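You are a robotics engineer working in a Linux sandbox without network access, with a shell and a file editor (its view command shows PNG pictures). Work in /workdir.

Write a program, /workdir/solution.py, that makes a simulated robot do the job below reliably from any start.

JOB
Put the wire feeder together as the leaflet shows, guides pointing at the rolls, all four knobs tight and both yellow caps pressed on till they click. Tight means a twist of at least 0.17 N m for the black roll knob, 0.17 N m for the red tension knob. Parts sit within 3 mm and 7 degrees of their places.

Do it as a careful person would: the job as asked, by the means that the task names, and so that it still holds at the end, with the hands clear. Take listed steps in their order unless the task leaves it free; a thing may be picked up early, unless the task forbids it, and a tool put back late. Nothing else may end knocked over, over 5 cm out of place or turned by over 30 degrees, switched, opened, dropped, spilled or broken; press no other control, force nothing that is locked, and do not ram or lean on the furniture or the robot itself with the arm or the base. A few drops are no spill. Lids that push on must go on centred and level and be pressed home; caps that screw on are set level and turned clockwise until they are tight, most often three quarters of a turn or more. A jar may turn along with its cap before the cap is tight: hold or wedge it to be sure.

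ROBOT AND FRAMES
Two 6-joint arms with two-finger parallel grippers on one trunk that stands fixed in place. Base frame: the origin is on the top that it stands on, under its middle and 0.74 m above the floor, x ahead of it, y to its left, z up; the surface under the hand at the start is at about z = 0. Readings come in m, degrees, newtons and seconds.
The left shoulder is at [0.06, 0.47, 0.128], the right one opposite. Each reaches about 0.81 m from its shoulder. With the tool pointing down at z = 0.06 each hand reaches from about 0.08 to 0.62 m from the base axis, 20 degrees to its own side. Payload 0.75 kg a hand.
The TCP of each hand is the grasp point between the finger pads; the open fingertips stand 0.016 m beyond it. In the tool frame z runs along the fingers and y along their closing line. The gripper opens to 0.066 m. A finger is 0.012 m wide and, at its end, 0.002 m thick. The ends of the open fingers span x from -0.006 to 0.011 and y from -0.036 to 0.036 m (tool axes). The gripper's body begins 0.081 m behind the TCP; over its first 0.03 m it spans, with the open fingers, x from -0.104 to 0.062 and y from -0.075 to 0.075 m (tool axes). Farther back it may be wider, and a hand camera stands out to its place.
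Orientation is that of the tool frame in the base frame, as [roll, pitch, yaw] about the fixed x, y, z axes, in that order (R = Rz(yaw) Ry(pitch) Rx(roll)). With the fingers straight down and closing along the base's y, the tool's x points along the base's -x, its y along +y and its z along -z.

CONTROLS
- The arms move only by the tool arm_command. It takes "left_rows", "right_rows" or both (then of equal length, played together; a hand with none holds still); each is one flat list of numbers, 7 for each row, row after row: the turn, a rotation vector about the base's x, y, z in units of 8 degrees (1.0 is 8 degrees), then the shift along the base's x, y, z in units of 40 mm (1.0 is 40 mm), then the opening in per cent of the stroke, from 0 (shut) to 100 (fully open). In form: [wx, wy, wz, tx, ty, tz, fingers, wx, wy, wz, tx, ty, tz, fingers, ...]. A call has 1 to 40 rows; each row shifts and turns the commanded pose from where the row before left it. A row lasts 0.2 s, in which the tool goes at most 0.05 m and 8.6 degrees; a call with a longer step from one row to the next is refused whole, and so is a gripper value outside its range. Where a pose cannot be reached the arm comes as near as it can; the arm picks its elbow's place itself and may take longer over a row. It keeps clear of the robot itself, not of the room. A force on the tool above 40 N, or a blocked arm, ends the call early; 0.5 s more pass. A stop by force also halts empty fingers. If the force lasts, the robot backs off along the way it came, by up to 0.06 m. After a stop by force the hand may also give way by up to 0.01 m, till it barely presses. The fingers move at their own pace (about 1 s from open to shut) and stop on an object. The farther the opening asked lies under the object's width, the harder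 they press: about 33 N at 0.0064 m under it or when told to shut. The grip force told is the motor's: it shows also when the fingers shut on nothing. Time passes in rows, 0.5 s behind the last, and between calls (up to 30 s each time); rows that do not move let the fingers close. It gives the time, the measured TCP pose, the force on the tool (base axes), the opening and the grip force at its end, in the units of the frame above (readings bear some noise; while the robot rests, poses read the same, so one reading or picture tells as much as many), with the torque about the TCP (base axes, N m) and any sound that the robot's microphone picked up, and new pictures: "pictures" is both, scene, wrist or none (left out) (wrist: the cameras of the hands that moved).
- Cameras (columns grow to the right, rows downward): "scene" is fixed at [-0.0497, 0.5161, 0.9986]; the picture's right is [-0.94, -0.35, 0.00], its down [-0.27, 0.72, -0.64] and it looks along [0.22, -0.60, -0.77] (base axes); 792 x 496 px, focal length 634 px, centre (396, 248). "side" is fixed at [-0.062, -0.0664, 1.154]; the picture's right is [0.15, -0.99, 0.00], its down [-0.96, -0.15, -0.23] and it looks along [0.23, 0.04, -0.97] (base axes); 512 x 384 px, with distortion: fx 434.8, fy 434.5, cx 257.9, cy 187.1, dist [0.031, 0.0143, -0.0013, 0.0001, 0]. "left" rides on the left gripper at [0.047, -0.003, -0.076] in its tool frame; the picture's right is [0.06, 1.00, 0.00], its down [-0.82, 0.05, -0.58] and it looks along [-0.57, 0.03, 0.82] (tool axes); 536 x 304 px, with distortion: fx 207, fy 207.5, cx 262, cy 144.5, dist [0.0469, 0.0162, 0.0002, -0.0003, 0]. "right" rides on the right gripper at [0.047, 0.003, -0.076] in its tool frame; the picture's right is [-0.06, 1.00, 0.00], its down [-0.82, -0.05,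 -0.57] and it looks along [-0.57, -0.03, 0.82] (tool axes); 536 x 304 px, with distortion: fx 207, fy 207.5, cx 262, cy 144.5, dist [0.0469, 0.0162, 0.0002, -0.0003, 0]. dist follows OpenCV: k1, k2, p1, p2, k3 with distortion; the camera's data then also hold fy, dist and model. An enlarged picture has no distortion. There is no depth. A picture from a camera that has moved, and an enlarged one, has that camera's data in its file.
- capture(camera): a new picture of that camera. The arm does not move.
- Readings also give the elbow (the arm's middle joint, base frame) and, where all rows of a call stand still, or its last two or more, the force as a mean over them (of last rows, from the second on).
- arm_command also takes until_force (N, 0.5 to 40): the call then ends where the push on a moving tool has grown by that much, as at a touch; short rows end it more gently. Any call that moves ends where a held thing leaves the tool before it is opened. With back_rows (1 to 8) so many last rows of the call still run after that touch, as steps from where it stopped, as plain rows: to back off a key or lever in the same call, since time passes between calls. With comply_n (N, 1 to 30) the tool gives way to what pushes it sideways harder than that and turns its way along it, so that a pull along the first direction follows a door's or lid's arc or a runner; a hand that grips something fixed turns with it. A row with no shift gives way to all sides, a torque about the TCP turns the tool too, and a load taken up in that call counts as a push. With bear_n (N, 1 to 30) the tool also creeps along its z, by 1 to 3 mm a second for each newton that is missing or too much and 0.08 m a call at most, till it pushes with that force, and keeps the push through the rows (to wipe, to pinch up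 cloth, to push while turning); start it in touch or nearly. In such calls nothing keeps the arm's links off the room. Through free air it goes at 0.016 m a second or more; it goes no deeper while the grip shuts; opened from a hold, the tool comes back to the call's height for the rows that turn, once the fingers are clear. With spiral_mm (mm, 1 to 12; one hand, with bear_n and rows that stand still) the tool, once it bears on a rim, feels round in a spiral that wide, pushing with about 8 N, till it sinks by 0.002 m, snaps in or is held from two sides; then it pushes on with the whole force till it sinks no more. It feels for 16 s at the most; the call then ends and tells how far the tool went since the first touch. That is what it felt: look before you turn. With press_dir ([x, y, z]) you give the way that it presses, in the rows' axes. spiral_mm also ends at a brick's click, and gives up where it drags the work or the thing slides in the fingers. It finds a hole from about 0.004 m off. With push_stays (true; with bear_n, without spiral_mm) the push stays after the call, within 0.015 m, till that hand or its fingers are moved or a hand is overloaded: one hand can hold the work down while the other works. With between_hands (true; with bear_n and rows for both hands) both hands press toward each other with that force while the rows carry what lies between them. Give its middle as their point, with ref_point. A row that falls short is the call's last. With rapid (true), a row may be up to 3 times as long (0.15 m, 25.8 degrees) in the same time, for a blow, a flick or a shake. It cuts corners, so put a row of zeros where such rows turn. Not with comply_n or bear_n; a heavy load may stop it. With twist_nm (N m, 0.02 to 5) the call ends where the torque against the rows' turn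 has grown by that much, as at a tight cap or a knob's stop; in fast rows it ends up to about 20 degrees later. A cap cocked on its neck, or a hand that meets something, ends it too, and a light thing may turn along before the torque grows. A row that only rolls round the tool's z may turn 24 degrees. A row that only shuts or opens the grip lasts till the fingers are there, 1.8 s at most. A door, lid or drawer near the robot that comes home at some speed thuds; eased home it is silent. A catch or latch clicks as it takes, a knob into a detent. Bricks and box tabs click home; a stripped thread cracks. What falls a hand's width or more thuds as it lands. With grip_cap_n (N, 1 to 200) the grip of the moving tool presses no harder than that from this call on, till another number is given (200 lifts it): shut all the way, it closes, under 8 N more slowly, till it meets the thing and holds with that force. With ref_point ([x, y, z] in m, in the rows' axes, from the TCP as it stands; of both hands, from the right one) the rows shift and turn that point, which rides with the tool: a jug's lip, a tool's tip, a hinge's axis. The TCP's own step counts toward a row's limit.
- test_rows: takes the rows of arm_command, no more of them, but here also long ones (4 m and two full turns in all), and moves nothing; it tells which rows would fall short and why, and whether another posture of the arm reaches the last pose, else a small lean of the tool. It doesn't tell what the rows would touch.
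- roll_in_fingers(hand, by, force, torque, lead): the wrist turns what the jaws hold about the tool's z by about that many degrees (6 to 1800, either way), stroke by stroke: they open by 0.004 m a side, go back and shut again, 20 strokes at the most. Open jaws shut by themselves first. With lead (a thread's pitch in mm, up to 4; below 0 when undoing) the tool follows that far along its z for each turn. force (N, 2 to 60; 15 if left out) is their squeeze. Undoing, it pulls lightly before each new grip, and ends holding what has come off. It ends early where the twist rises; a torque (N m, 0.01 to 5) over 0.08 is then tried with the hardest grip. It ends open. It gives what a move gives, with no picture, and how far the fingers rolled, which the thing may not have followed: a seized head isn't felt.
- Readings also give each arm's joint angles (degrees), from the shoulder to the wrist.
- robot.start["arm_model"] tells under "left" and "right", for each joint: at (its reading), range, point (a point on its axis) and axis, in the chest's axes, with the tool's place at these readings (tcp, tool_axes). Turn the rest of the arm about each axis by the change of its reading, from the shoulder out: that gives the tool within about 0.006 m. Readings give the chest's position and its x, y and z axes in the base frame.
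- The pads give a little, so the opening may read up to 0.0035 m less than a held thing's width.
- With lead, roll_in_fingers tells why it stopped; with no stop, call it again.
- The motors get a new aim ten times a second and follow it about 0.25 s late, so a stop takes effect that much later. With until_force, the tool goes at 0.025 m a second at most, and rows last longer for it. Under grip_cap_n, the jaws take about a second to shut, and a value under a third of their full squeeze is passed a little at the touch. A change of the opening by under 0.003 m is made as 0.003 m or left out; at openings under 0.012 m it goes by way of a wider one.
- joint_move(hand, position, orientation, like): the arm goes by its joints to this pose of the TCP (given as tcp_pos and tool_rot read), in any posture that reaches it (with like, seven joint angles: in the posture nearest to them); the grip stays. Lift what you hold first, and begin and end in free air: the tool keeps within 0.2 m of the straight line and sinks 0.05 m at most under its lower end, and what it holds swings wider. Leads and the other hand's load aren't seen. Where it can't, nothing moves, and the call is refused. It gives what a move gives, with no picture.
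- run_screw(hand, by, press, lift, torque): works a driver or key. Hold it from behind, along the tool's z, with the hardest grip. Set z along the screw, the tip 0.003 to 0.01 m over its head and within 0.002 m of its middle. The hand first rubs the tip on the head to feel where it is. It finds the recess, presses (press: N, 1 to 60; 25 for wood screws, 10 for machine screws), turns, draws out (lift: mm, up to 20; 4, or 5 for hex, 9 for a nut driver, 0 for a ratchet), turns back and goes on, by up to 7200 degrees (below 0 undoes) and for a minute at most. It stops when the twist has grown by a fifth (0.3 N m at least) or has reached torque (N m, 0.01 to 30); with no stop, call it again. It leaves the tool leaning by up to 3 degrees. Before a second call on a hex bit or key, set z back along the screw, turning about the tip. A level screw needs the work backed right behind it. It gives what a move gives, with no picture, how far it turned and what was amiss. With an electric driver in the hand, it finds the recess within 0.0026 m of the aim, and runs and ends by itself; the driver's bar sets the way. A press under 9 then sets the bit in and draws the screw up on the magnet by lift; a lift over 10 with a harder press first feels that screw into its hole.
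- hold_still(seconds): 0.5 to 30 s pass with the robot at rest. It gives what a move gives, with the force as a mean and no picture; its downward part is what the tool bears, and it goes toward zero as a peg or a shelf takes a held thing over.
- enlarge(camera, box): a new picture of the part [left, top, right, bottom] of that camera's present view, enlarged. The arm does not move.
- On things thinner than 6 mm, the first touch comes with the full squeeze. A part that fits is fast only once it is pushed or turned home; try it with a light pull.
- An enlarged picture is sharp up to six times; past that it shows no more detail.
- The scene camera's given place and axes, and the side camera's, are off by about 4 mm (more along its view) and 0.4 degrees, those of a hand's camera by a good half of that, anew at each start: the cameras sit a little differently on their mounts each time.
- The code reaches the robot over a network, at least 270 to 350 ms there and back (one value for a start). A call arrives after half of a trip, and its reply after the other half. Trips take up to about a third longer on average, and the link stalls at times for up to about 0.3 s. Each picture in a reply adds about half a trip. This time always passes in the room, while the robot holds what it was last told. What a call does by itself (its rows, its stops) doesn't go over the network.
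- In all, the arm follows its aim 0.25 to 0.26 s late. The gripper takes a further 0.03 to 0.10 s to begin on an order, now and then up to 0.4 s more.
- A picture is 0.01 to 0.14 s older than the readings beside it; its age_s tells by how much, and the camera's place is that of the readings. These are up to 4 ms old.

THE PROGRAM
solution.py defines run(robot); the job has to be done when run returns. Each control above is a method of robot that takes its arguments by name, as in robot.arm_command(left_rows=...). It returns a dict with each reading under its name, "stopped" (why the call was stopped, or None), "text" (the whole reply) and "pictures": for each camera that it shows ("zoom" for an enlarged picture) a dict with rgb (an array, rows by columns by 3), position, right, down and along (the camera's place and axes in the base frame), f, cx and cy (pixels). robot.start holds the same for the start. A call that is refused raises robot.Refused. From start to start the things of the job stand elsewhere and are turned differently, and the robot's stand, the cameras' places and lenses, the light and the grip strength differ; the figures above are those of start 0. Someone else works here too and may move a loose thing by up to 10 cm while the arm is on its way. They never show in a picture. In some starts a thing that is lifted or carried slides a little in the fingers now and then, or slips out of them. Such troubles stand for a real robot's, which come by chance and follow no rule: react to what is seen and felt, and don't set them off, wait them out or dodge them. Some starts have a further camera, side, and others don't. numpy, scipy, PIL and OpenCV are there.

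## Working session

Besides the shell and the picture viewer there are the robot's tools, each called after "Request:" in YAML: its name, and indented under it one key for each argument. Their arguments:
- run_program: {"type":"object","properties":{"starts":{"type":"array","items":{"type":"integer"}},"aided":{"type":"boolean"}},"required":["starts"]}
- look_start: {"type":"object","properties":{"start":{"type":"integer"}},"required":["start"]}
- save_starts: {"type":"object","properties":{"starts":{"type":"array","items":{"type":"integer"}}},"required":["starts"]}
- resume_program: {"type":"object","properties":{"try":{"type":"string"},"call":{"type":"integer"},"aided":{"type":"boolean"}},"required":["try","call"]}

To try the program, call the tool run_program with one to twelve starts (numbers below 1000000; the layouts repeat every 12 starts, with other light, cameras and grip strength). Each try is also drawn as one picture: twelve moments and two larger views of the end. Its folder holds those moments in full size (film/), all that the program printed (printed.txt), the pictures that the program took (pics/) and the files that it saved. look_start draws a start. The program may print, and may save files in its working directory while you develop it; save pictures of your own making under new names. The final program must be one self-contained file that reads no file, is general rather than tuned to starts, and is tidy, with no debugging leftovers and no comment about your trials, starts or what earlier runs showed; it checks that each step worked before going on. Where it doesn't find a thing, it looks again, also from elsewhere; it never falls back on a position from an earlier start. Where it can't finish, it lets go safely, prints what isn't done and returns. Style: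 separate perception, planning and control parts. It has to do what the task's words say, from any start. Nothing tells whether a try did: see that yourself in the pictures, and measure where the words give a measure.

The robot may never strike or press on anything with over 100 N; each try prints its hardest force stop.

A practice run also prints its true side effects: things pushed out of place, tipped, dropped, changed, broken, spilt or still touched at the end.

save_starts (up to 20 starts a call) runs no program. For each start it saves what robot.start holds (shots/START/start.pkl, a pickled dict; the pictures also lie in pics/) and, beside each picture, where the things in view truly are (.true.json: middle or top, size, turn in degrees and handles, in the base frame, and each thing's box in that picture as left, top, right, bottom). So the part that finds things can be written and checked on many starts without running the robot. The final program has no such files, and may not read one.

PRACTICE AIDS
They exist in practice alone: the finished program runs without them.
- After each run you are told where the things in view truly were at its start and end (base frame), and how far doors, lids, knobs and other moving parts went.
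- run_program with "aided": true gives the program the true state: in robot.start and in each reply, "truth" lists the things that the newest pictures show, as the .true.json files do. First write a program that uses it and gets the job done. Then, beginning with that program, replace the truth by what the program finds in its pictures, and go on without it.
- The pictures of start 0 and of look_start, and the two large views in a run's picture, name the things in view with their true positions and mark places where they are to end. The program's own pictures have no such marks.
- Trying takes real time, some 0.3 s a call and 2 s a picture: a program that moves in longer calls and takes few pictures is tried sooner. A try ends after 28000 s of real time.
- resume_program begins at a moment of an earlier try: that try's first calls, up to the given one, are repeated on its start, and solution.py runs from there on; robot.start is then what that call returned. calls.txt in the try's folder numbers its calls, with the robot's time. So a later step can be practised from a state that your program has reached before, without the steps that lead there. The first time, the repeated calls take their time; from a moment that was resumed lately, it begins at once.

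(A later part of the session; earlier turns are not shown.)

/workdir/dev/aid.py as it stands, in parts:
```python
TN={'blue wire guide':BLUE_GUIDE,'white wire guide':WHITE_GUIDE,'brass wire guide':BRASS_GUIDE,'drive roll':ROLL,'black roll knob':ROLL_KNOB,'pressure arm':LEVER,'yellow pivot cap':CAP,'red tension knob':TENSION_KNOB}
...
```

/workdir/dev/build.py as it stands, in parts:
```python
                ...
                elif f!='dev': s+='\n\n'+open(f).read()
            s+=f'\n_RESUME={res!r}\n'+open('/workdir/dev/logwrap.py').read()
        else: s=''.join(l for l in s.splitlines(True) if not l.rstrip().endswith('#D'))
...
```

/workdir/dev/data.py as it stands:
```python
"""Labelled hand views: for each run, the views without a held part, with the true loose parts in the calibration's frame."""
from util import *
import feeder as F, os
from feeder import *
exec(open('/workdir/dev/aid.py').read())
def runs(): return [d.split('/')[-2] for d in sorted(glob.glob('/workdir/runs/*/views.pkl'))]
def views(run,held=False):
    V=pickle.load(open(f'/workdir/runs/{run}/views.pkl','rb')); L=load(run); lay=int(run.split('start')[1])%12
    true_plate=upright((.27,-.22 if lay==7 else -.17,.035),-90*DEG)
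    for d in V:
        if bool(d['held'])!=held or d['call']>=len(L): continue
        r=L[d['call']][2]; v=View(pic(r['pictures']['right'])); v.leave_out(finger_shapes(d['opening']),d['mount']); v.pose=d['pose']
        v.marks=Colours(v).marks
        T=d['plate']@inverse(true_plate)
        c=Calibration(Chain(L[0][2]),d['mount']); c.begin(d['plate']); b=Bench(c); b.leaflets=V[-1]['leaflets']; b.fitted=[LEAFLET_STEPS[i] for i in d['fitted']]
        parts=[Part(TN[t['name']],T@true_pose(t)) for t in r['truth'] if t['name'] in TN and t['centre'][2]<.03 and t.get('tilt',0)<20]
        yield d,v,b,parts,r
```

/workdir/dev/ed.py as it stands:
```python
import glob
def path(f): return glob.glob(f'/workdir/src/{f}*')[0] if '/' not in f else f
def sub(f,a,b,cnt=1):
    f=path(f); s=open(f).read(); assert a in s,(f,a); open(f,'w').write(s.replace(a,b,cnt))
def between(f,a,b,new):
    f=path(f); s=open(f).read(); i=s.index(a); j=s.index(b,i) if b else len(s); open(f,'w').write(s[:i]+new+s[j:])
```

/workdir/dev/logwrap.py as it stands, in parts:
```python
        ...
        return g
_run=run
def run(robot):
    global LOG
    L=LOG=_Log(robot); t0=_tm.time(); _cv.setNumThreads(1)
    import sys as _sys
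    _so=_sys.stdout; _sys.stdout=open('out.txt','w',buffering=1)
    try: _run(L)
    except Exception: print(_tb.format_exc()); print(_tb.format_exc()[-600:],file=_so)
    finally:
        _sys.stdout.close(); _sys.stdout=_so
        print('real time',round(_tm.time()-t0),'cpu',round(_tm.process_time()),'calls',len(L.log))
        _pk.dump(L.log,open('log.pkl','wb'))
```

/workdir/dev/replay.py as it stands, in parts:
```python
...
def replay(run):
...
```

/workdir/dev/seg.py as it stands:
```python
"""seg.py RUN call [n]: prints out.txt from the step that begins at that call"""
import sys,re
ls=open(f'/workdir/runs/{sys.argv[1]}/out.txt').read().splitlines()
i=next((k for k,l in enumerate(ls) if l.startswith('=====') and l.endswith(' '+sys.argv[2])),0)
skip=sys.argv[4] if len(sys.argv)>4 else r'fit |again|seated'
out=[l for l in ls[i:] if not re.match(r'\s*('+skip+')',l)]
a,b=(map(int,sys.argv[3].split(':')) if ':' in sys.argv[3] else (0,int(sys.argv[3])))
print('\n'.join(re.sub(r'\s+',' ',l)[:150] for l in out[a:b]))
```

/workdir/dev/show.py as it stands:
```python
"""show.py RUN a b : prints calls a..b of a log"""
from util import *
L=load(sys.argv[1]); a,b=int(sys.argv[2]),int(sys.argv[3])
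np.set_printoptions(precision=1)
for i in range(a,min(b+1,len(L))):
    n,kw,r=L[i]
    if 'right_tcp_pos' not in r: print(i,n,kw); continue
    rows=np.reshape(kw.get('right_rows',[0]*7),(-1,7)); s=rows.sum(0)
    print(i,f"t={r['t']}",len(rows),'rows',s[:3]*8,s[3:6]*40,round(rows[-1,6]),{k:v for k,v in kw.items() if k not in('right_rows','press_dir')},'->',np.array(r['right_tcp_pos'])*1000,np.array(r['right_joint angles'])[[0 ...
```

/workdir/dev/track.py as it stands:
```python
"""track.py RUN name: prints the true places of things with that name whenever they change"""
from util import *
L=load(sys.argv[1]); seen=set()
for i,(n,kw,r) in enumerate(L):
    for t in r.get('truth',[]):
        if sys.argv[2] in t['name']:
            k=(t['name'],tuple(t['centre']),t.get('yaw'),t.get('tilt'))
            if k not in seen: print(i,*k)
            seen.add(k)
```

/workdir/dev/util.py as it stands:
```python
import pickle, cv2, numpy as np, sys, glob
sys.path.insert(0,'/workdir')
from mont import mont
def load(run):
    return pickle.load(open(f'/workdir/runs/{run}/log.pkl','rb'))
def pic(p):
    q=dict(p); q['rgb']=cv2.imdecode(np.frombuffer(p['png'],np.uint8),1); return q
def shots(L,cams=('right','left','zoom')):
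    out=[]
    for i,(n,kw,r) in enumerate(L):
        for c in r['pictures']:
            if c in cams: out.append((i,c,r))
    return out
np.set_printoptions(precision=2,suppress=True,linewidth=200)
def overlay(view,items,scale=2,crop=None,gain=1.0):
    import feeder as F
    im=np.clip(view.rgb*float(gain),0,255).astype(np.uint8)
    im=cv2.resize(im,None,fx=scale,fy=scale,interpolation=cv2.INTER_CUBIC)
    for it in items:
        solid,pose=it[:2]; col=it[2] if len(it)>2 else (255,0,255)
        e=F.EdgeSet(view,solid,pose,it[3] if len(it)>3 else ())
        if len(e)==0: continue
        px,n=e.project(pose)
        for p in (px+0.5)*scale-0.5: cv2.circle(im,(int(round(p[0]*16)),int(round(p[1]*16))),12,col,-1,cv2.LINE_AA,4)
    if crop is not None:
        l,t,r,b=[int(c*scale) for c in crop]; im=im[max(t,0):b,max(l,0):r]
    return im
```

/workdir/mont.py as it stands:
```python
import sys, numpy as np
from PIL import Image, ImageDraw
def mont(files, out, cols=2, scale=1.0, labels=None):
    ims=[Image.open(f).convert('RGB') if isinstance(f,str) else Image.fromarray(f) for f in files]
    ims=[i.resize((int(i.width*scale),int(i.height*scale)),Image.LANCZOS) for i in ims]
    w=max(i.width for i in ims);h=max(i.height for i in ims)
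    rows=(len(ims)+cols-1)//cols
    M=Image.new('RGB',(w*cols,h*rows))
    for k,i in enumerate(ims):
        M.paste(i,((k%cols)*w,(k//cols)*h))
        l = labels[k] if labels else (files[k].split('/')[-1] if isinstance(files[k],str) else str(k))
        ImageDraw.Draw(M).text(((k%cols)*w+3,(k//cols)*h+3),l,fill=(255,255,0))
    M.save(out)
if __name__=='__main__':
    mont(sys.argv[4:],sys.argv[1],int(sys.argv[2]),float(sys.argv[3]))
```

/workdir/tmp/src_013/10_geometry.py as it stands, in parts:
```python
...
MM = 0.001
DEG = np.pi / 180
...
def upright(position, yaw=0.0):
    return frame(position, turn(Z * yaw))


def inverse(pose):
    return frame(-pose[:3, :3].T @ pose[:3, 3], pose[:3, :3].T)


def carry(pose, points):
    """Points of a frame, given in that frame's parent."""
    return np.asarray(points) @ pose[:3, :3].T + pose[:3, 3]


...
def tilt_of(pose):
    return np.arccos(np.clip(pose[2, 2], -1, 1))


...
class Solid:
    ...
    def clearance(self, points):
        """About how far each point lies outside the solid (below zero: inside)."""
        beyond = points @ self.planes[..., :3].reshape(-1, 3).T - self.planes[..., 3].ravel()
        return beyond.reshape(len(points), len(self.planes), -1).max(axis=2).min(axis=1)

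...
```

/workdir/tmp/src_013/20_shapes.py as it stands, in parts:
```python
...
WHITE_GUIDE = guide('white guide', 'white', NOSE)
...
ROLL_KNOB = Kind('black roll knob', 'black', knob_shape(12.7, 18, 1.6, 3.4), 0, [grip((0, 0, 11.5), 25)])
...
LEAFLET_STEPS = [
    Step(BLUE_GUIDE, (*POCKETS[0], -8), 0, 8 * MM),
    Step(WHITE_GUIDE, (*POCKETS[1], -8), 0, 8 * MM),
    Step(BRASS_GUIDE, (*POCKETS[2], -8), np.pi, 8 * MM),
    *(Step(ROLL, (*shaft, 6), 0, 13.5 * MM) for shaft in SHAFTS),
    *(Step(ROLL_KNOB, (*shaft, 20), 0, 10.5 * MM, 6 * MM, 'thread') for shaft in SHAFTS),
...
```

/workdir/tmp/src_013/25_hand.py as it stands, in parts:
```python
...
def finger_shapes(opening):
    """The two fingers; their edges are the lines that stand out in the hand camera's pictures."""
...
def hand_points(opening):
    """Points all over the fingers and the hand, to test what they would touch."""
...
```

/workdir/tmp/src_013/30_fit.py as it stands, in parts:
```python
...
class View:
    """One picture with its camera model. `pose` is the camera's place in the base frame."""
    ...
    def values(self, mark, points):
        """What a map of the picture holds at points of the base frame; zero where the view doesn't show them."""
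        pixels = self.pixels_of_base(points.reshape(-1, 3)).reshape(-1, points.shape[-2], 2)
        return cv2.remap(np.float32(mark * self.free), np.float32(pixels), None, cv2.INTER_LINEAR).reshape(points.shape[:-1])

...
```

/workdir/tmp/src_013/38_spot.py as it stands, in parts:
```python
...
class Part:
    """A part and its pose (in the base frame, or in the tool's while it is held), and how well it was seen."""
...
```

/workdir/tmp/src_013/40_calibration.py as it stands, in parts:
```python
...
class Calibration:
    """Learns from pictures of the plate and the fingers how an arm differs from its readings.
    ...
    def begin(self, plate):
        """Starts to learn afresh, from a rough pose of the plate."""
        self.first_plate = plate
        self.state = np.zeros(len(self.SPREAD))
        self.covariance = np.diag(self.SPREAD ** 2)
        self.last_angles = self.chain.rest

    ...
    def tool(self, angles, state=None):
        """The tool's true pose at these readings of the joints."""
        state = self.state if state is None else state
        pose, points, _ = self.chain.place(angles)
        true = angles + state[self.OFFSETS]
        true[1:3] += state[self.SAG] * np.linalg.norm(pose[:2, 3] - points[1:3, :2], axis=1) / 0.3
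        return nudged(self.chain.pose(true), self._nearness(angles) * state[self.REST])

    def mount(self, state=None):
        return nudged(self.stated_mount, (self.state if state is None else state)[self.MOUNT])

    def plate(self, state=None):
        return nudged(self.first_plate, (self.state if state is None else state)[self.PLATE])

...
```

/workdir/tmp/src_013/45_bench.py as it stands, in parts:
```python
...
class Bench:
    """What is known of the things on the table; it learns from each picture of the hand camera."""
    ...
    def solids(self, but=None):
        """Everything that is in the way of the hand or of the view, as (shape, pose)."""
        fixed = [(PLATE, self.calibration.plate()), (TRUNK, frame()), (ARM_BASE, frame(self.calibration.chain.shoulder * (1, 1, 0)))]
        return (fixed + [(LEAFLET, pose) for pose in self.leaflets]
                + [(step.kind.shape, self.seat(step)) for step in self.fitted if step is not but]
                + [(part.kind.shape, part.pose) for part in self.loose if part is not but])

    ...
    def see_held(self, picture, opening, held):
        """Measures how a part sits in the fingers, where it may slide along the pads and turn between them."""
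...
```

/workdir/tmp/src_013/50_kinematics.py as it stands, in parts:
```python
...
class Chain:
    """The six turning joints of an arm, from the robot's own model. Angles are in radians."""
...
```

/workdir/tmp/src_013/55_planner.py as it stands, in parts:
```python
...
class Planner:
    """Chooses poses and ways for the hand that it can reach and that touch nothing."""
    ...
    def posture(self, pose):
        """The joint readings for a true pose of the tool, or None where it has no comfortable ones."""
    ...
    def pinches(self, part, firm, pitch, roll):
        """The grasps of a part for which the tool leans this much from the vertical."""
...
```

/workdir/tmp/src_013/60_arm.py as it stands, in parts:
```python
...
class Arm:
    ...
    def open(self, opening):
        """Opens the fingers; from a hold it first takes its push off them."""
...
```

```bash
cd /workdir/dev; cat replay.py aid.py; grep -h "held" ../runs/013*/out.txt | grep -c . ; grep "FAR" ../runs/013*/out.txt | cut -c8-130 | awk -F/ '{c[$2]++; if (c[$2]<4) print}'; python3 -c "
from util import *
L=load('013_start12'); print(L[301][2]['truth'][0])"
```

```text
"""replay(run): runs the run's own solution.py on its log and gathers (call, view pose, tool pose, mount, held) for each hand picture."""
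import importlib.util,re,pickle,sys,io,contextlib,os
def replay(run):
    f=f'/workdir/runs/{run}/views.pkl'
    if os.path.exists(f): return pickle.load(open(f,'rb'))
    s=re.sub(r'\n_RESUME=.*\n',f'\n_RESUME={(run,10**6)!r}\n',open(f'/workdir/runs/{run}/solution.py').read())
    p=f'/workdir/tmp/rp_{run}.py'; open(p,'w').write(s)
    spec=importlib.util.spec_from_file_location('rp',p); S=importlib.util.module_from_spec(spec); sys.modules['rp']=S; spec.loader.exec_module(S); os.remove(p)
    class R:
        class Refused(Exception): pass
        def __getattr__(s,k): raise EOFError(k)
    out=[]; old=S.Bench.take_in
    def take_in(self,picture,angles,opening,held=None):
        v=old(self,picture,angles,opening,held); c=self.calibration
        out.append(dict(call=len(S.LOG.log)-1,pose=v.pose,tool=c.tool(angles),mount=c.mount(),plate=c.plate(),opening=opening,angles=angles,held=held and (held.kind.name,held.pose),
                        fitted=[S.LEAFLET_STEPS.index(x) for x in self.fitted],leaflets=self.leaflets)); return v
    S.Bench.take_in=take_in; S.LOG=S._Log(R())
    with contextlib.redirect_stdout(io.StringIO()):
        try: S._run(S.LOG)
        except Exception as e: print(repr(e),file=sys.stderr)
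    pickle.dump(out,open(f,'wb')); return out
if __name__=='__main__':
    for r in sys.argv[1:]: print(r,len(replay(r)))
TN={'blue wire guide':BLUE_GUIDE,'white wire guide':WHITE_GUIDE,'brass wire guide':BRASS_GUIDE,'drive roll':ROLL,'black roll knob':ROLL_KNOB,'pressure arm':LEVER,'yellow pivot cap':CAP,'red tension knob':TENSION_KNOB}
TOFF={BLUE_GUIDE:(-4,0,0),BRASS_GUIDE:(-2.5,0,0),LEVER:(0,16.5,0)}
def true_pose(t): return upright((*t['centre'][:2],0),t.get('yaw',0)*DEG)@frame(np.array(TOFF.get(TN[t['name']],(0,0,0)))*MM)
578
/013_start12/out.txt:   held 0.71 78 [-0.4 69.3  0. ] [19.2  1.5 -2.8] FAR 0.1
/013_start12/out.txt:   held 0.4 148 [ 0.2 10.7 -0. ] [ 3.9 -0.9 -5.8] FAR 0.12
/013_start12/out.txt:   held 0.49 79 [ 0.2 39.2  0.1] [ 3.6  0.2 -1.7] FAR 0.16
/013_start21/out.txt:   held 0.85 145 [ 0.   1.2 -0.9] [ 0.5  0.  -0. ] FAR 0.09
/013_start21/out.txt:   held 0.63 93 [-0.3 70.1  0. ] [18.   1.4 -2.2] FAR 0.08
/013_start21/out.txt:   held 0.41 123 [  -0.  -148.6    0.2] [-17.7  -0.2  66.7] FAR 0.11
/013_start22/out.txt:   held 0.79 145 [ 0.   1.4 -0.2] [0.1 0.  0.7] FAR 0.13
/013_start23/out.txt:   held 0.56 106 [ -0.  -18.5   0. ] [-9.4 -0.8  6.9] FAR 0.08
{'name': 'blue wire guide', 'centre': [0.27, -0.08, 0.042], 'size': [0.048, 0.014, 0.03], 'yaw': -90.0, 'tilt': 0, 'foot_top_z': [0.027, 0.057]}
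```

```bash
cd /workdir/dev; python3 - <<'E'
from ed import *
sub('/workdir/dev/replay.py',"""held=None):
        v=old(self,picture,angles,opening,held); c=self.calibration
""","""held=None,**kw):
        v=old(self,picture,angles,opening,held,**kw); c=self.calibration
        if kw: return v
""")
sub('/workdir/dev/replay.py',"leaflets=self.leaflets)","leaflets=self.leaflets,state=c.state,first=c.first_plate,loose=[(p.kind.name,p.pose) for p in self.loose])")
E
time (python3 replay.py 013_start{12,13,14,15,16,17} & python3 replay.py 013_start{18,19,20,21,22,23}; wait)
cat > hv.py <<'E'
"""hv.py run:call ... : held views with the prior pose (green) and the fit (magenta)"""
from data import *
KIND={k.name:k for k in TN.values()}
def held_view(run,call):
    d=[d for d in pickle.load(open(f'/workdir/runs/{run}/views.pkl','rb')) if d['call']==call][0]; L=load(run); r=L[call][2]
    c=Calibration(Chain(L[0][2]),d['mount']); c.begin(d['plate']); b=Bench(c); b.fitted=[LEAFLET_STEPS[i] for i in d['fitted']]
    return d,b,pic(r['pictures']['right'])
if __name__=='__main__':
    ims=[]
    for a in sys.argv[1:]:
        run,call=a.split(':'); d,b,p=held_view(run,int(call)); k=KIND[d['held'][0]]; h=Part(k,d['held'][1]); b.see_held(p,d['opening'],h)
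        v=View(p); M=inverse(d['mount']); scr=[(finger_shapes(d['opening']),M,.3*MM)]
        crop=(200,55,330,175)
        ims+=[overlay(v,[],3,crop),overlay(v,[(k.shape,M@d['held'][1],(0,255,0),scr),(k.shape,M@h.pose,(255,0,255),scr)],3,crop)]
    mont(ims,'../tmp/a.png',4)
E
python3 hv.py 013_start12:302 013_start23:320 013_start12:304 013_start12:300
```

```text
013_start12 125
013_start13 86
013_start14 83
013_start15 81
013_start16 84
013_start17 82
013_start18 41
013_start19 83
013_start20 63
013_start21 154
013_start22 75
013_start23 78
   held 0.71 78 [-0.4 69.3  0. ] [19.2  1.5 -2.8] FAR 0.1
real	8m48.038s
user	15m35.546s
sys	0m1.910s
Traceback (most recent call last):
  File "/workdir/dev/hv.py", line 11, in <module>
    run,call=a.split(':'); d,b,p=held_view(run,int(call)); k=KIND[d['held'][0]]; h=Part(k,d['held'][1]); b.see_held(p,d['opening'],h)
                                 ~~~~~~~~~^^^^^^^^^^^^^^^
  File "/workdir/dev/hv.py", line 5, in held_view
    d=[d for d in pickle.load(open(f'/workdir/runs/{run}/views.pkl','rb')) if d['call']==call][0]; L=load(run); r=L[call][2]
      ~~~~~~~~~~~~~~~~~~~~~~~~~~~~~~~~~~~~~~~~~~~~~~~~~~~~~~~~~~~~~~~~~~~~~~~~~~~~~~~~~~~~~~~~^^^
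IndexError: list index out of range
```

```bash
cd /workdir/dev; python3 - <<'E'
from ed import *
sub('/workdir/dev/logwrap.py',"_run=run\n","""_VIEWS=[]; _take_in=Bench.take_in
def _logged_take_in(self,picture,angles,opening,held=None,**kw):
    v=_take_in(self,picture,angles,opening,held,**kw); c=self.calibration
    if not kw: _VIEWS.append(dict(call=len(LOG.log)-1,pose=v.pose,tool=c.tool(angles),mount=c.mount(),plate=c.plate(),opening=opening,angles=angles,held=held and (held.kind.name,held.pose),
        fitted=[LEAFLET_STEPS.index(x) for x in self.fitted],leaflets=self.leaflets,state=c.state,first=c.first_plate,loose=[(p.kind.name,p.pose) for p in self.loose]))
    return v
Bench.take_in=_logged_take_in
_run=run
""")
sub('/workdir/dev/logwrap.py',"        _pk.dump(L.log,open('log.pkl','wb'))","        _pk.dump(L.log,open('log.pkl','wb')); _pk.dump(_VIEWS,open('views.pkl','wb'))")
E
python3 hv.py 013_start12:302 013_start23:319 013_start12:304 013_start12:300
```

```text
   held 0.71 78 [-0.4 69.3  0. ] [19.2  1.5 -2.8] FAR 0.1
   held 0.56 106 [ -0.  -18.5   0. ] [-9.4 -0.8  6.9] FAR 0.08
   held 0.4 148 [ 0.2 10.7 -0. ] [ 3.9 -0.9 -5.8] FAR 0.12
   held 0.62 102 [0.1 0.1 0. ] [-0.1 -0.   0.4]  -0.0
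```

View /workdir/tmp/a.png

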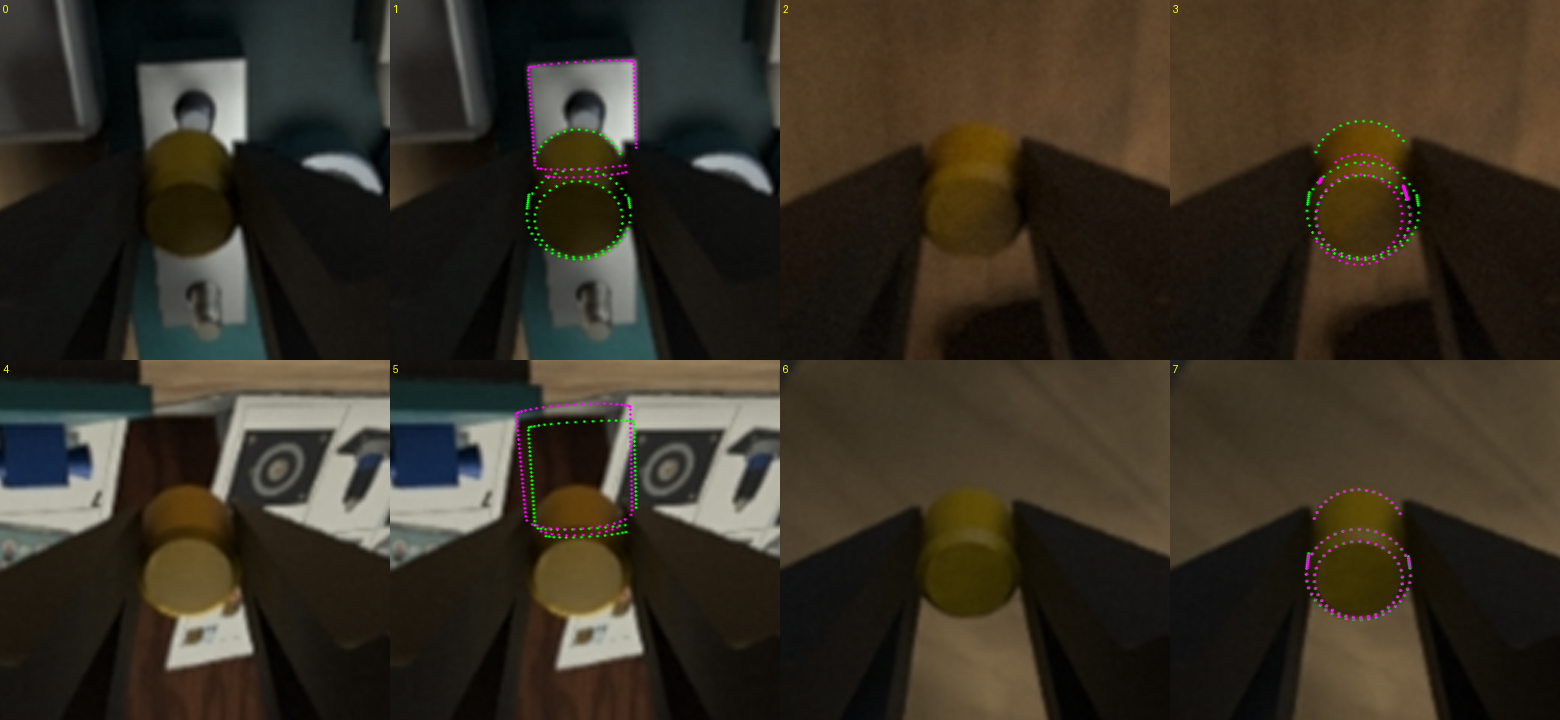

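```bash
cd /workdir/dev; cat > slide2.py <<'E'
"""true slides: change of the held part's true centre and tilt in the tool frame between calls"""
from data import *
N={k.name:n for n,k in TN.items()}
for run in [r for r in runs() if r.startswith(sys.argv[1])]:
    V=pickle.load(open(f'/workdir/runs/{run}/views.pkl','rb')); L=load(run); lay=int(run.split('start')[1])%12
    true_plate=upright((.27,-.22 if lay==7 else -.17,.035),-90*DEG); prev=None; out=[]
    for d in V:
        if not d['held']: prev=None; continue
        T=inverse(d['tool'])@d['plate']@inverse(true_plate)
        c=[(carry(T,t['centre'])/MM,t['tilt']) for t in L[d['call']][2]['truth'] if t['name']==N[d['held'][0]]]
        if not c: continue
        p,tilt=min(c,key=lambda e:np.linalg.norm(e[0])); k=TN[N[d['held'][0]]]
        if prev is None: prev=carry(d['held'][1],k.shape.middle)/MM; first=d['held'][1]
        dt=tilt-tilt_of(d['tool']@first)/DEG
        if np.linalg.norm(p-prev)>3.5 or abs(dt)>5: out.append((d['call'],d['held'][0][:8],np.round(p-prev).astype(int).tolist(),round(dt)))
        prev=p
    print(run,out[:9])
E
python3 slide2.py 013; python3 seg.py 013_start13 294 22;  python3 track.py 013_start13 pressure | awk '$1>290 && $1<312'
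```

```text
013_start12 [(330, 'yellow c', [-1, 0, -1], 91), (332, 'yellow c', [0, 0, 1], 13), (360, 'yellow c', [0, 1, 0], 180), (362, 'yellow c', [0, -1, 0], 176), (371, 'yellow c', [1, -1, 0], 178), (374, 'yellow c', [0, 1, 0], 180), (382, 'yellow c', [0, -1, -1], 179), (385, 'yellow c', [0, 0, 0], 179), (393, 'yellow c', [0, 0, 0], 178)]
013_start13 []
013_start14 [(207, 'black ro', [2, 0, 3], 1)]
013_start15 []
013_start16 []
013_start17 []
013_start18 []
013_start19 []
013_start20 []
013_start21 [(402, 'yellow c', [1, -1, 0], 180), (404, 'yellow c', [-1, 0, 1], 180), (412, 'yellow c', [0, 1, 0], 178), (415, 'yellow c', [1, -1, 0], 179), (422, 'yellow c', [0, 0, 0], 178), (425, 'yellow c', [0, 0, 0], 180), (433, 'yellow c', [-1, 0, 0], 179), (436, 'yellow c', [0, 0, 0], 178), (444, 'yellow c', [0, 0, 0], 177)]
013_start22 []
013_start23 []
===== pressure arm (inlet side) call 294
 grasp [ 106. -288.7 18.5] lean 0 q [ 75.9 -23. 147. 1. 55.3 82.2] open 48.0 cost 0.96
 t=622.0 miss [-0.5 0. 0.3] [-0.6 0.8 -0.9] F [-0.5 0.9 1.9]
 t=624.3 miss [0.1 0.4 0.1] [ 1.4 -0.7 -0. ] F [-0.7 1.4 2.1]
 width 23.8 20.2
 >> None | stopped in row 5 (right hand): the held thing left the tool; the commanded pose is now the measured one
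pressure arm (inlet side): the part has slipped out of the fingers
 SETBACK at call 301
 t=633.1 miss [-0.2 0.1 -0.2] [-0.6 1.1 -0.3] F [ 0.2 0.1 -3.4]
 NEW pressure arm 0.19 1.0 0.94 0.51 [ 132.8 -309.7 11.5] 0
===== pressure arm (inlet side) call 305
 grasp [ 108.5 -289.4 18.5] lean 0 q [ 74.7 -23. 147. 1. 55.3 82.6] open 48.0 cost 0.67
 t=641.5 miss [-0.1 -0. -0.6] [-0.9 -2.2 0.5] F [ 0.6 -0.3 2. ]
 t=643.7 miss [ 0. -0.1 -0.1] [-0.7 0.4 2.3] F [0.1 0. 2.1]
 t=645.2 miss [-0.1 -0. 0.9] [-0.6 0.7 -0.1] F [0.6 0.4 1.9]
 width 23.8 20.0
 t=648.8 miss [ 0.4 -0.2 -0. ] [0.4 0.3 0.8] F [ 0.3 0.2 -3.8]
 no fit 0.69 33
 held 0.6 210 [-0.2 -0.9 0.7] [-1.1 -0.5 1. ] -0.0
 held 0.6 209 [-0. 0.3 0.5] [ 0.2 -0.2 -0.5] 0.0
 t=656.6 miss [ 0. -0.2 0. ] [ 0.7 0.9 -1.5] F [1.1 1.5 0.5]
 t=658.5 miss [ 0. -0.2 0.1] [ 1.2 -0.7 0.6] F [0.3 0.4 0.9]
299 pressure arm (0.132, -0.309, 0.012) -6.0 0
300 pressure arm (0.134, -0.309, 0.012) -8.0 0
```

```bash
cd /workdir/dev; python3 seg.py 013_start18 37 12; python3 show.py 013_start18 38 42 | cut -c1-200; python3 seg.py 013_start22 405 16; grep leaflet ../runs/013_start{18,20,22}/out.txt; python3 - <<'E'
from util import *
for s in range(12,24):
    V=pickle.load(open(f'/workdir/runs/013_start{s}/views.pkl','rb'))
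    print(s,[(d['plate'][:2,3]*1000).round().tolist() for d in (V[0],V[-1])],np.degrees(V[-1]['state'][:8]).round(1))
E
```

```text
===== white guide (middle) call 37
 grasp [324.9 -31.9 31.1] lean 22 q [ 61.4 52.9 36.8 -5.3 111.7 33.2] open 20.0 cost 12.98
 t=103.5 miss [-0.3 0.3 -0.1] [-0.7 0.3 -1.2] F [0.2 0.1 1.8]
 t=105.7 miss [-0.6 0.1 -0. ] [-1.5 -1.9 -8. ] F [ 2.7 4.5 -0.2]
white guide (middle): the fingers did not get down beside the part
 SETBACK at call 41
 t=108.8 miss [ 0. 0.2 -0.2] [1.9 3.1 2.3] F [ 0.1 0.4 -3.2]
===== white guide (middle) call 45
 NO GRASP [310.4 -43.7 14.9] 0.0
 search ['white guide']
 NEW white guide 0.26 0.92 0.85 0.78 [310.2 -44. 14.9] 0
 NO GRASP [310.2 -44. 14.9] 0.0
38 t=100.7 13 rows [-24.8  -9.4 -58.7] [ 46.3  43.2 -34.4] 30 {} -> [315.4 -36.1  80.7] [ 61.8  53.9  34.5  -6.2 113.4  32.6] F [-3.9 -6.  -1.2] T [-0.12, 0.07, 0.0] w 20.3  
39 capture {'camera': 'right'}
40 t=103.5 5 rows [ 0.   1.  -1.6] [  0.4  -0.7 -26.6] 30 {} -> [316.4 -34.   56.5] [ 61.3  55.   36.9  -4.9 109.9  34.2] F [0.2 0.1 1.8] T [-0.13, 0.04, 0.02] w 20.3  
41 t=105.7 7 rows [ 0.3 -0.3 -0.1] [  0.6  -0.2 -20.8] 30 {'until_force': 20} -> [315.5 -36.   27.7] [ 61.3  55.5  41.6  -4.8 105.1  34.9] F [ 2.7  4.5 -0.2] T [-0.09, 0.07, 0.0] w 20.3  
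42 t=106.7 1 rows [0. 0. 0.] [0. 0. 0.] 31 {} -> [315.5 -36.1  27.7] [ 61.3  55.5  41.6  -4.8 105.1  34.9] F [2.7 4.6 0.7] T [-0.12, 0.05, 0.03] w 20.3  
===== red tension knob (outlet side) call 405
 grasp [ 200.5 -422.1 26. ] lean 0 q [ 17.7 -33.5 152.2 -0.9 61.6 -45. ] open 41.0 cost 0.83
 t=833.5 miss [-0.2 -0. 0.2] [ 3.1 1.3 21.4] F [0.8 0.6 2. ]
 t=834.8 miss [-0.2 -0. 0.2] [ 3. 1.2 43.1] F [-1.2 0.4 2.2]
 t=836.0 miss [-0.1 -0.3 0.3] [ 3.5 1.4 42.2] F [1.3 0.7 2.4]
 t=837.3 miss [-0. -0.5 0.4] [3.3 1.3 0.7] F [ 2.8 1.6 -0.4]
 t=838.6 miss [-0. -0.5 0.4] [ 3.1 1.2 20.6] F [ 3.1 1. -1.3]
 t=839.8 miss [ 0. -0.4 0.4] [ 2.8 1.4 42.3] F [ 2.1 0.4 -0.4]
 t=841.1 miss [ 0. -0.4 0.3] [ 2.6 1.3 42.2] F [2.7 0.1 0.2]
 t=842.5 miss [-0.1 -0.2 0.3] [1.6 0.8 0.8] F [ 1.6 1.1 -1.6]
 t=843.8 miss [-0.1 -0.2 0.3] [ 1.5 0.8 20.8] F [ 1.5 0.7 -0.9]
 t=845.1 miss [-0.1 -0.2 0.3] [ 1.5 0.8 42.7] F [ 1.5 0.9 -0.7]
 t=846.3 miss [-0.1 -0.2 0.3] [ 1.4 0.8 42.7] F [2.1 0.5 0. ]
red tension knob (outlet side): the fingers did not get down beside the part
 SETBACK at call 418
 t=849.5 miss [ 0.6 -1.2 -0. ] [3.3 0.9 2.9] F [ 0.3 0.3 -3.4]
../runs/013_start18/out.txt:   leaflet [ 598.9 -179.5    0. ] -83.92291369897788 1.105508560067493
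../runs/013_start18/out.txt:   leaflet [558.6 338.7   0. ] -87.43456011447304 0.5328114230301269
../runs/013_start20/out.txt:   leaflet [ 559.5 -161.3    0. ] -81.18172911424678 1.0010542659323591
../runs/013_start20/out.txt:   leaflet [533.9 343.    0. ] -90.32580230066158 0.3214546952557821
../runs/013_start22/out.txt:   leaflet [ 613.9 -116.9    0. ] -89.01942700770998 0.9895581361025467
../runs/013_start22/out.txt:   leaflet [545.2 350.9   0. ] -88.41069000305407 0.5405813599654135
12 [[268.0, -167.0], [268.0, -167.0]] [-0.1 -0.1  0.1  1.1  0.1 -0.8 -0.1 -0. ]
13 [[269.0, -170.0], [269.0, -170.0]] [ 0.1  0.3 -0.2 -0.9  0.8 -0.1 -0.  -0.1]
14 [[268.0, -168.0], [266.0, -170.0]] [-0.1 -0.2  0.1  0.1  1.3 -0.9  0.2  0. ]
15 [[271.0, -165.0], [269.0, -166.0]] [-0.  -0.4  0.4  1.8 -1.2 -3.3  0.  -0. ]
16 [[278.0, -168.0], [278.0, -169.0]] [ 0.3  0.   0.1 -0.2 -2.5  3.2 -0.1 -0.1]
17 [[254.0, -160.0], [254.0, -160.0]] [ 0.1 -0.2 -0.2  4.9  2.7 -0.9 -0.  -0.1]
18 [[279.0, -173.0], [277.0, -174.0]] [ 0.6  0.3  0.1 -3.2 -1.8 -0.8  0.  -0. ]
19 [[264.0, -217.0], [264.0, -217.0]] [ 0.1 -0.3 -0.3  1.5  1.6  1.3 -0.  -0.1]
20 [[260.0, -160.0], [259.0, -160.0]] [-0.3  0.  -0.4  5.3  1.6 -1.1  0.1 -0. ]
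21 [[271.0, -163.0], [272.0, -164.0]] [ 0.1 -0.3 -0.   2.4 -1.5 -2.4 -0.1 -0.1]
22 [[266.0, -166.0], [266.0, -166.0]] [ 0.6 -0.1 -0.1  0.9  0.   3.3  0.  -0. ]
23 [[273.0, -171.0], [273.0, -172.0]] [ 0.3  0.3 -0.4 -2.1  0.1  3.3 -0.1  0. ]
```

```bash
cd /workdir/dev; python3 - <<'E'
from util import *
ims=[]
L=load('013_start18'); ims.append(pic(L[39][2]['pictures']['right'])['rgb'])
L=load('013_start20')
for i in range(223,240):
    if L[i][0]=='capture' and len(ims)<3: ims.append(pic(L[i][2]['pictures']['right'])['rgb'])
ims[1]=cv2.resize(pic(L[0][2]['pictures']['side'])['rgb'][:290],(536,304))
L=load('012_start8'); 
ims.append(cv2.resize(pic(L[0][2]['pictures']['scene'])['rgb'],(536,304)))
mont([np.uint8(255*(i/255.)**.7) for i in ims],'../tmp/a.png',2)
E
```

```text
(no output)
```

View /workdir/tmp/a.png

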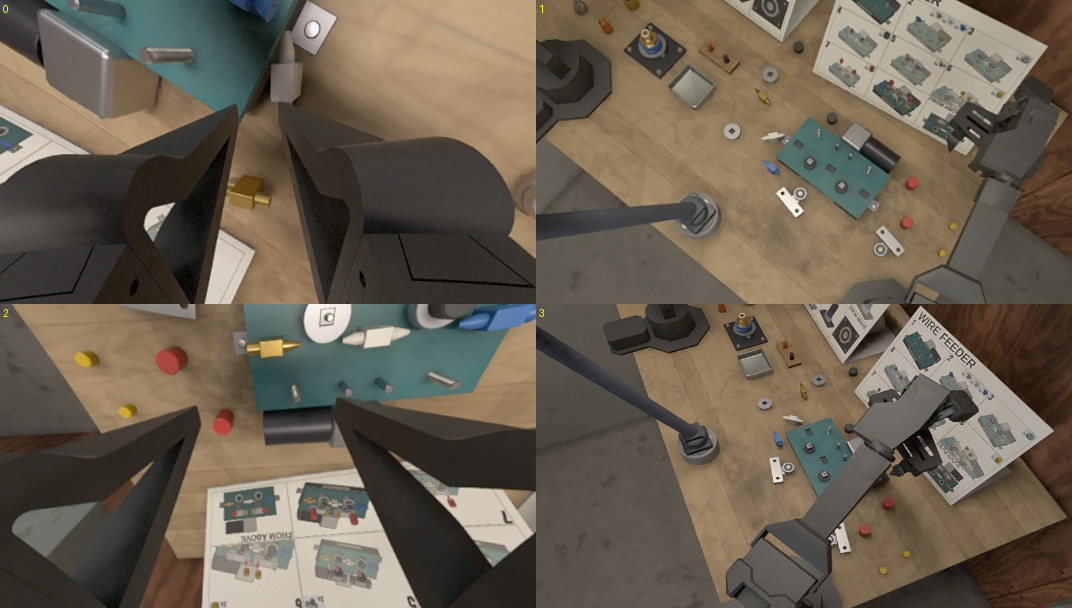

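```bash
cd /workdir/dev; cat > world.py <<'E'
"""world(run,call): bench and planner as they were at a call"""
from data import *
KIND={k.name:k for k in TN.values()}
def world(run,call):
    V=pickle.load(open(f'/workdir/runs/{run}/views.pkl','rb')); d=[d for d in V if d['call']<=call][-1]; L=load(run)
    c=Calibration(Chain(L[0][2]),d['mount']); c.begin(d['first']); c.state=d['state'].copy(); c.state[c.MOUNT]=0; c.last_angles=d['angles']
    b=Bench(c); b.leaflets=d['leaflets']; b.fitted=[LEAFLET_STEPS[i] for i in d['fitted']]; b.loose=[Part(KIND[n],p) for n,p in d['loose']]
    return d,b,Planner(b)
E
cat > t5.py <<'E'
from world import *
for run,call,kind in (('013_start18',37,WHITE_GUIDE),('013_start20',223,ROLL_KNOB)):
    d,b,P=world(run,call); part=[p for p in b.loose if p.kind is kind][0]; solids=b.solids(but=part); print(part.middle/MM)
    for firm in (True,False):
      for pitch in (0,12,22,32,42,48,54,60,66):
        row=[]
        for roll in (0,10,18,26):
            best=-99
            for g in P.pinches(part,firm,pitch*DEG,roll*DEG):
                if P.posture(g.tool) is None: continue
                best=max(best,P.clearance(carry(g.tool,hand_points(g.width+10*MM)),solids)/MM)
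            row.append(round(best,1))
        if max(row)>-99: print(firm,pitch,np.array(row))
E
python3 t5.py; python3 seg.py 012_start6 $(grep "===== white" ../runs/012_start6/out.txt | awk '{print $NF}') 12; grep -n "grasp\|leaflet" ../runs/012_start8/out.txt | head -14
```

```text
[309.8 -42.   14.9]
True 0 [-4.3 -3.5 -2.2 -3.1]
True 12 [-3.4 -3.3 -2.1 -2. ]
True 22 [-3.3 -3.8 -3.6 -3.4]
True 32 [-5.7 -4.1 -3.4 -2.7]
True 42 [-7.6 -4.3 -4.9 -4.7]
True 48 [-7.6 -5.7 -4.8 -6.3]
True 54 [-7.5 -6.9 -5.  -6. ]
True 60 [-99.   -7.7  -5.8 -99. ]
False 0 [-0.6  0.6  1.8  3.4]
False 12 [0.1 1.6 3.1 2.1]
False 22 [ 0.8 -0.4  0.1  1.2]
False 32 [-2.6 -3.1 -0.7  0.4]
False 42 [-3.6 -2.1 -3.6 -2.6]
False 48 [-3.8 -3.3 -3.7 -6. ]
False 54 [-6.2 -3.9 -4.8 -5. ]
False 60 [-11.  -11.5 -11.1 -99. ]
[460.4 103.2   9. ]
True 32 [-99.  -14.8 -99.  -99. ]
True 42 [ -6.8  -3.6 -99.  -99. ]
True 48 [ -7.1  -2.4 -99.  -99. ]
True 54 [ -4.6  -1.7 -99.  -99. ]
===== white guide (middle) call 38
 grasp [327.7 -26.9 32. ] lean 22 q [ 53.7 52.7 36.9 13.6 111.2 -150.4] open 13.4 cost 7.62
 t=102.3 miss [-0.6 0.5 -0.1] [-0.2 -3. -4.3] F [1.2 2.4 0.8]
 t=104.4 miss [-0.1 0. -0.4] [ 0.7 -0.9 1.2] F [-0.4 -1. 1.6]
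 width 7.3 25.5
white guide (middle): the part is not in the fingers; trying again
 SETBACK at call 44
 >> None | stopped in row 6 (right hand): the held thing left the tool; the commanded pose is now the measured one
SKIPPED a move was stopped: stopped in row 6 (right hand): the held thing left the tool; the commanded pose is now the measured one
===== brass guide (outlet side) call 45
 TIPPED {'name': 'white wire guide', 'centre': [0.315, -0.013, 0.007], 'size': [0.056, 0.014, 0.03], 'yaw': -151.0, 'tilt': 90, 'foot_top_z': [0.0, 0.
 grasp [403.4 -20.7 29. ] lean 0 q [ 51.2 48.8 42.2 3.2 90.4 -64. ] open 38.0 cost 0.95
11:   leaflet [ 567.  -167.8    0. ] -83.42818589099858 0.8201809136403833
12:   leaflet [554.8 335.1   0. ] -92.78654679935424 0.4440039406252506
30:  grasp [176.7 -48.9  29. ] lean 0 q [  75.    20.7   92.6   -5.4   65.4 -104.2] open 66.0 cost 4.01
44:  grasp [  49.2 -135.    29. ] lean 0 q [ 92.7   3.6 117.5  -5.4  57.7 152.9] open 38.0 cost 1.37
65:  grasp [237.9  -4.6  29. ] lean 0 q [ 69.7  32.3  73.4  -5.4  73.1 -69.8] open 30.0 cost 1.78
172:  grasp [187.4  84.1  19.5] lean 0 q [ 77.4  50.1  42.7  -5.4  85.9 -25.7] open 64.0 cost 0.2
372:  grasp [368.3 -80.1  19.5] lean 0 q [52.1 32.1 75.5 -5.4 71.2 37.7] open 35.0 cost 1.72
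536:  grasp [ 137.5 -160.1   18.5] lean 0 q [ 76.2   1.8 122.2  -5.4  54.9  -2.1] open 48.0 cost 1.23
546:  grasp [ 133.8 -168.7   18.5] lean 0 q [ 76.5   0.4 123.9  -5.4  54.5  -0.2] open 48.0 cost 0.96
580:  grasp [ 212.9 -391.4   18.5] lean 0 q [ 27.9 -26.6 149.8  -5.4  55.5 -50.9] open 40.0 cost 2.47
602:  grasp [ 272.  -470.9   19.5] lean 0 q [ -0.1 -18.  143.   -5.5  53.8 -44.5] open 40.0 cost 0.16
624:  grasp [ 337.3 -454.8   19.5] lean 0 q [  3.5  -5.3 130.4  -5.5  53.7 -40.9] open 40.0 cost 0.15
646:  grasp [ 274.4 -367.6   26. ] lean 0 q [ 26.1 -13.6 137.5  -5.5  54.8 -33.3] open 49.0 cost 0.11
716:  grasp [ 355.2 -322.9   26. ] lean 0 q [ 26.9   2.9 119.   -5.5  56.9 -62.5] open 49.0 cost 0.29
```

```bash
cd /workdir/dev; grep "  grasp" ../runs/013*/out.txt | awk '$NF>2.2' | sed 's/..\/runs\/013_//; s/\/out.txt: *grasp//; s/  */ /g' | cut -c1-120; python3 - <<'E'
import glob,re,numpy as np
Z=[];P=[]
for f in glob.glob('/workdir/runs/013*/out.txt'):
    ls=open(f).read().splitlines()
    for i,l in enumerate(ls):
        if l.startswith('  grasp'): g=[float(x) for x in re.findall(r'-?\d+\.?\d*',l)]
        if l.startswith('   width'):
            m=[float(x) for x in re.findall(r'-?\d+\.?\d*',ls[i-1])][4:7]; Z.append([np.hypot(g[0]-60,g[1]+470),np.hypot(*m[:2]),m[2]])
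Z=np.array(Z); np.set_printoptions(precision=1,suppress=True)
for a,b in ((0,300),(300,450),(450,520),(520,800)):
    z=Z[(Z[:,0]>a)&(Z[:,0]<=b)]; print(a,b,len(z),'xy',np.percentile(z[:,1],(50,90,100)),'z',np.percentile(z[:,2],(0,10,50,90,100)))
E
```

```text
start12 [276.7 -14.2 29. ] lean 0 q [64.6 33.5 71.2 -1.1 75.4 23.1] open 24.0 cost 3.43
start12 [373.6 -88.6 28.5] lean 12 q [50.6 40.7 59.3 -1.3 92.1 -0.1] open 30.0 cost 3.2
start13 [309.1 22.8 29. ] lean 0 q [ 63.2 44.6 51. 0.9 83.8 -17.1] open 24.0 cost 3.31
start14 [383.6 71. 18.1] lean 22 q [ 54.2 54.5 36.5 17.1 73. 129.5] open 64.0 cost 4.26
start14 [409.7 176.6 18. ] lean 48 q [62.1 59.6 36.4 -2.5 34.3 4.3] open 49.0 cost 5.87
start14 [ 137.3 -296. 18.5] lean 0 q [ 65.5 -21.7 145.8 -0.1 54.5 -157.2] open 48.0 cost 2.35
start15 [443.8 85.5 19.1] lean 32 q [ 51.9 54.5 40. 12.7 57.5 -24.8] open 49.0 cost 4.77
start15 [ 279.1 -420.9 18.5] lean 0 q [ 12.9 -14.9 140.1 -1.8 56. 11.4] open 48.0 cost 2.25
start16 [ 98.3 -39.1 29. ] lean 0 q [84.6 19.7 94. 0.2 68.9 16.2] open 30.0 cost 2.32
start16 [442.3 -1.5 32.1] lean 12 q [ 53.9 52.5 36.6 -10.2 87.5 57.3] open 35.0 cost 3.93
start16 [358.3 91.9 19.5] lean 22 q [ 56.6 54.8 36.6 17. 76.9 -53.9] open 49.0 cost 4.24
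start16 [ 161.8 -225.3 18.7] lean 12 q [ 66.3 -14.6 140.8 2. 44.4 -10.1] open 40.0 cost 2.46
start17 [164.3 -78.6 32. ] lean 0 q [ 75.1 15. 101. -5. 61.9 9.4] open 20.0 cost 5.04
start17 [393.6 112.2 17.5] lean 32 q [ 65.5 56.5 37. -25.5 58.8 -137.9] open 49.0 cost 5.02
start17 [ 192.1 -397.9 18. ] lean 12 q [ 26.3 -20.9 146.8 -3.1 63.8 8. ] open 48.0 cost 2.44
start18 [324.9 -31.9 31.1] lean 22 q [ 61.4 52.9 36.8 -5.3 111.7 33.2] open 20.0 cost 12.98
start19 [199.8 -71.7 31.5] lean 12 q [ 71.7 25.5 86. -4.2 79.3 -13.7] open 34.0 cost 4.85
start19 [377.5 80.5 19.5] lean 22 q [ 56.1 52.3 42.2 11.5 66.6 -38. ] open 49.0 cost 4.26
start20 [175.8 -47.5 29. ] lean 0 q [ 74.8 20.4 92.8 -5.3 65.4 -103.8] open 66.0 cost 4.12
start20 [356.1 106.5 19.2] lean 22 q [ 65.7 54.4 37.2 -14.3 66.9 25.8] open 64.0 cost 4.26
start21 [175.5 -34.8 32. ] lean 0 q [ 74.8 22.7 89.1 -2.6 70.2 -38.7] open 35.0 cost 4.21
start21 [381.1 157.4 18.5] lean 42 q [ 60. 54.7 44.5 12.5 42.7 -20.1] open 49.0 cost 5.37
start22 [466.3 34.5 19.5] lean 22 q [ 53.2 54.7 36.8 -10.2 68.8 22.4] open 49.0 cost 4.37
start22 [ 504.4 -389.7 21.3] lean 10 q [ 7.2 19.5 96.6 6.2 56.2 47.1] open 48.0 cost 3.15
start23 [315. 109.6 19.5] lean 22 q [ 62.8 49.4 46.6 12.9 64.7 -33.2] open 49.0 cost 4.25
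0 300 38 xy [0.9 1.6 1.9] z [-1.7 -0.9 -0.1  0.7  1.2]
300 450 35 xy [0.6 1.2 2. ] z [-1.9 -0.9  0.1  0.9  1.2]
450 520 27 xy [0.9 1.4 1.8] z [-1.7 -1.2  0.4  1.1  2. ]
520 800 58 xy [1.  1.7 2.4] z [-3.6 -1.6  0.6  1.9  4.1]
```

```bash
cd /workdir/dev; python3 seg.py 013_start22 405 16:22; python3 - <<'E'
from util import *
import collections
for d in sorted(glob.glob('/workdir/runs/013*')):
    run=d.split('/')[-1]; L=load(run); K=set(L[1][2])|{'heard'}; C=collections.defaultdict(list)
    for i,(n,kw,r) in enumerate(L[1:],1):
        if n=='arm_command':
            for l in r['text'].splitlines():
                if l.split(':')[0] not in K and not l.startswith('stopped'): C[l.split(':')[0][:70]].append(i)
    print(run,{k:(len(v),v[:4]) for k,v in C.items()})
L=load('013_start22'); print([l for l in L[409][2]['text'].splitlines() if 'left' not in l])
L=load('013_start12'); print(L[307][2]['stopped'])
E
grep -A4 "open 20.0" ../runs/013_start17/out.txt | grep width
```

```text
===== red tension knob (outlet side) call 422
 no fit 0.0 0
 grasp [ 203. -423.2 25.5] lean 12 q [ 17. -22.1 145.8 -0.3 68.6 -1. ] open 49.0 cost 0.84
 t=858.0 miss [ 0.2 -0.2 -0.4] [0.3 0.7 0.3] F [ 0.6 -0.2 1.9]
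 t=860.2 miss [ 0.2 -0.2 -0.1] [-0.2 -0.4 -0.4] F [1. 0.8 2.9]
 width 23.7 33.0
013_start12 {'left_mean force': (213, [17, 24, 27, 29]), 'right_mean force': (213, [17, 24, 27, 29]), 'right hand out of reach, approached as far as the arm can': (15, [333, 334, 335, 336]), 'the right tool went since the first touch': (39, [366, 367, 369, 379])}
013_start13 {'left_mean force': (134, [33, 41, 42, 45]), 'right_mean force': (134, [33, 41, 42, 45])}
013_start14 {'left_mean force': (131, [25, 33, 34, 35]), 'right_mean force': (131, [25, 33, 34, 35]), 'the right tool went since the first touch': (1, [35])}
013_start15 {'left_mean force': (131, [29, 37, 40, 42]), 'right_mean force': (131, [29, 37, 40, 42]), 'the right tool went since the first touch': (1, [78])}
013_start16 {'left_mean force': (134, [21, 29, 32, 34]), 'right_mean force': (134, [21, 29, 32, 34]), 'right hand out of reach, approached as far as the arm can': (3, [188, 270, 501]), 'the right tool went since the first touch': (1, [288])}
013_start17 {'left_mean force': (131, [23, 30, 31, 33]), 'right_mean force': (131, [23, 30, 31, 33]), 'the right tool went since the first touch': (1, [388])}
013_start18 {'left_mean force': (18, [24, 31, 34, 36]), 'right_mean force': (18, [24, 31, 34, 36])}
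013_start19 {'left_mean force': (127, [23, 30, 33, 35]), 'right_mean force': (127, [23, 30, 33, 35])}
013_start20 {'left_mean force': (67, [26, 33, 35, 37]), 'right_mean force': (67, [26, 33, 35, 37]), 'the right tool went since the first touch': (1, [52])}
013_start21 {'left_mean force': (231, [23, 31, 34, 36]), 'right_mean force': (231, [23, 31, 34, 36]), 'the right tool went since the first touch': (84, [409, 410, 411, 419]), 'stops so far': (8, [730, 731, 732, 733])}
013_start22 {'left_mean force': (128, [18, 25, 28, 30]), 'right_mean force': (128, [18, 25, 28, 30]), 'the right tool went since the first touch': (1, [81]), 'right hand out of reach, approached as far as the arm can': (11, [406, 408, 409, 410])}
013_start23 {'left_mean force': (136, [17, 25, 28, 30]), 'right_mean force': (136, [17, 25, 28, 30]), 'the right tool went since the first touch': (2, [65, 87])}
['t: 834.8', 'right_tcp_pos: [0.2043, -0.4251, 0.0683]', 'right_tool_rot: [-179.5, -0.8, -116.7]', 'right_ft_force: [-1.2, 0.4, 2.2]', 'right_ft_torque: [-0.02, 0.13, -0.01]', 'right_grip_width: 0.041', 'right_grip_force: 0.0', 'right_joint angles: [18.5, -32.4, 0.0, 151.4, -1.1, 61.3, -44.4]', 'right_elbow: [-0.0452, -0.505, 0.413]', "right hand out of reach, approached as far as the arm can: row 2 (row 2: the arm would meet the robot's body; short by 0.004 m and 0.0 degrees)", "right joints allow a turn about the tool's z of: [100.0, 0.0]", 'chest position: [-0.0, 0.0002, 0.1278]', 'chest axes: [[1.0, 0.0, 0.0], [0.0, 1.0, 0.0], [0.0, 0.0, 1.0]]']
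None
   width 12.8 32.7
```

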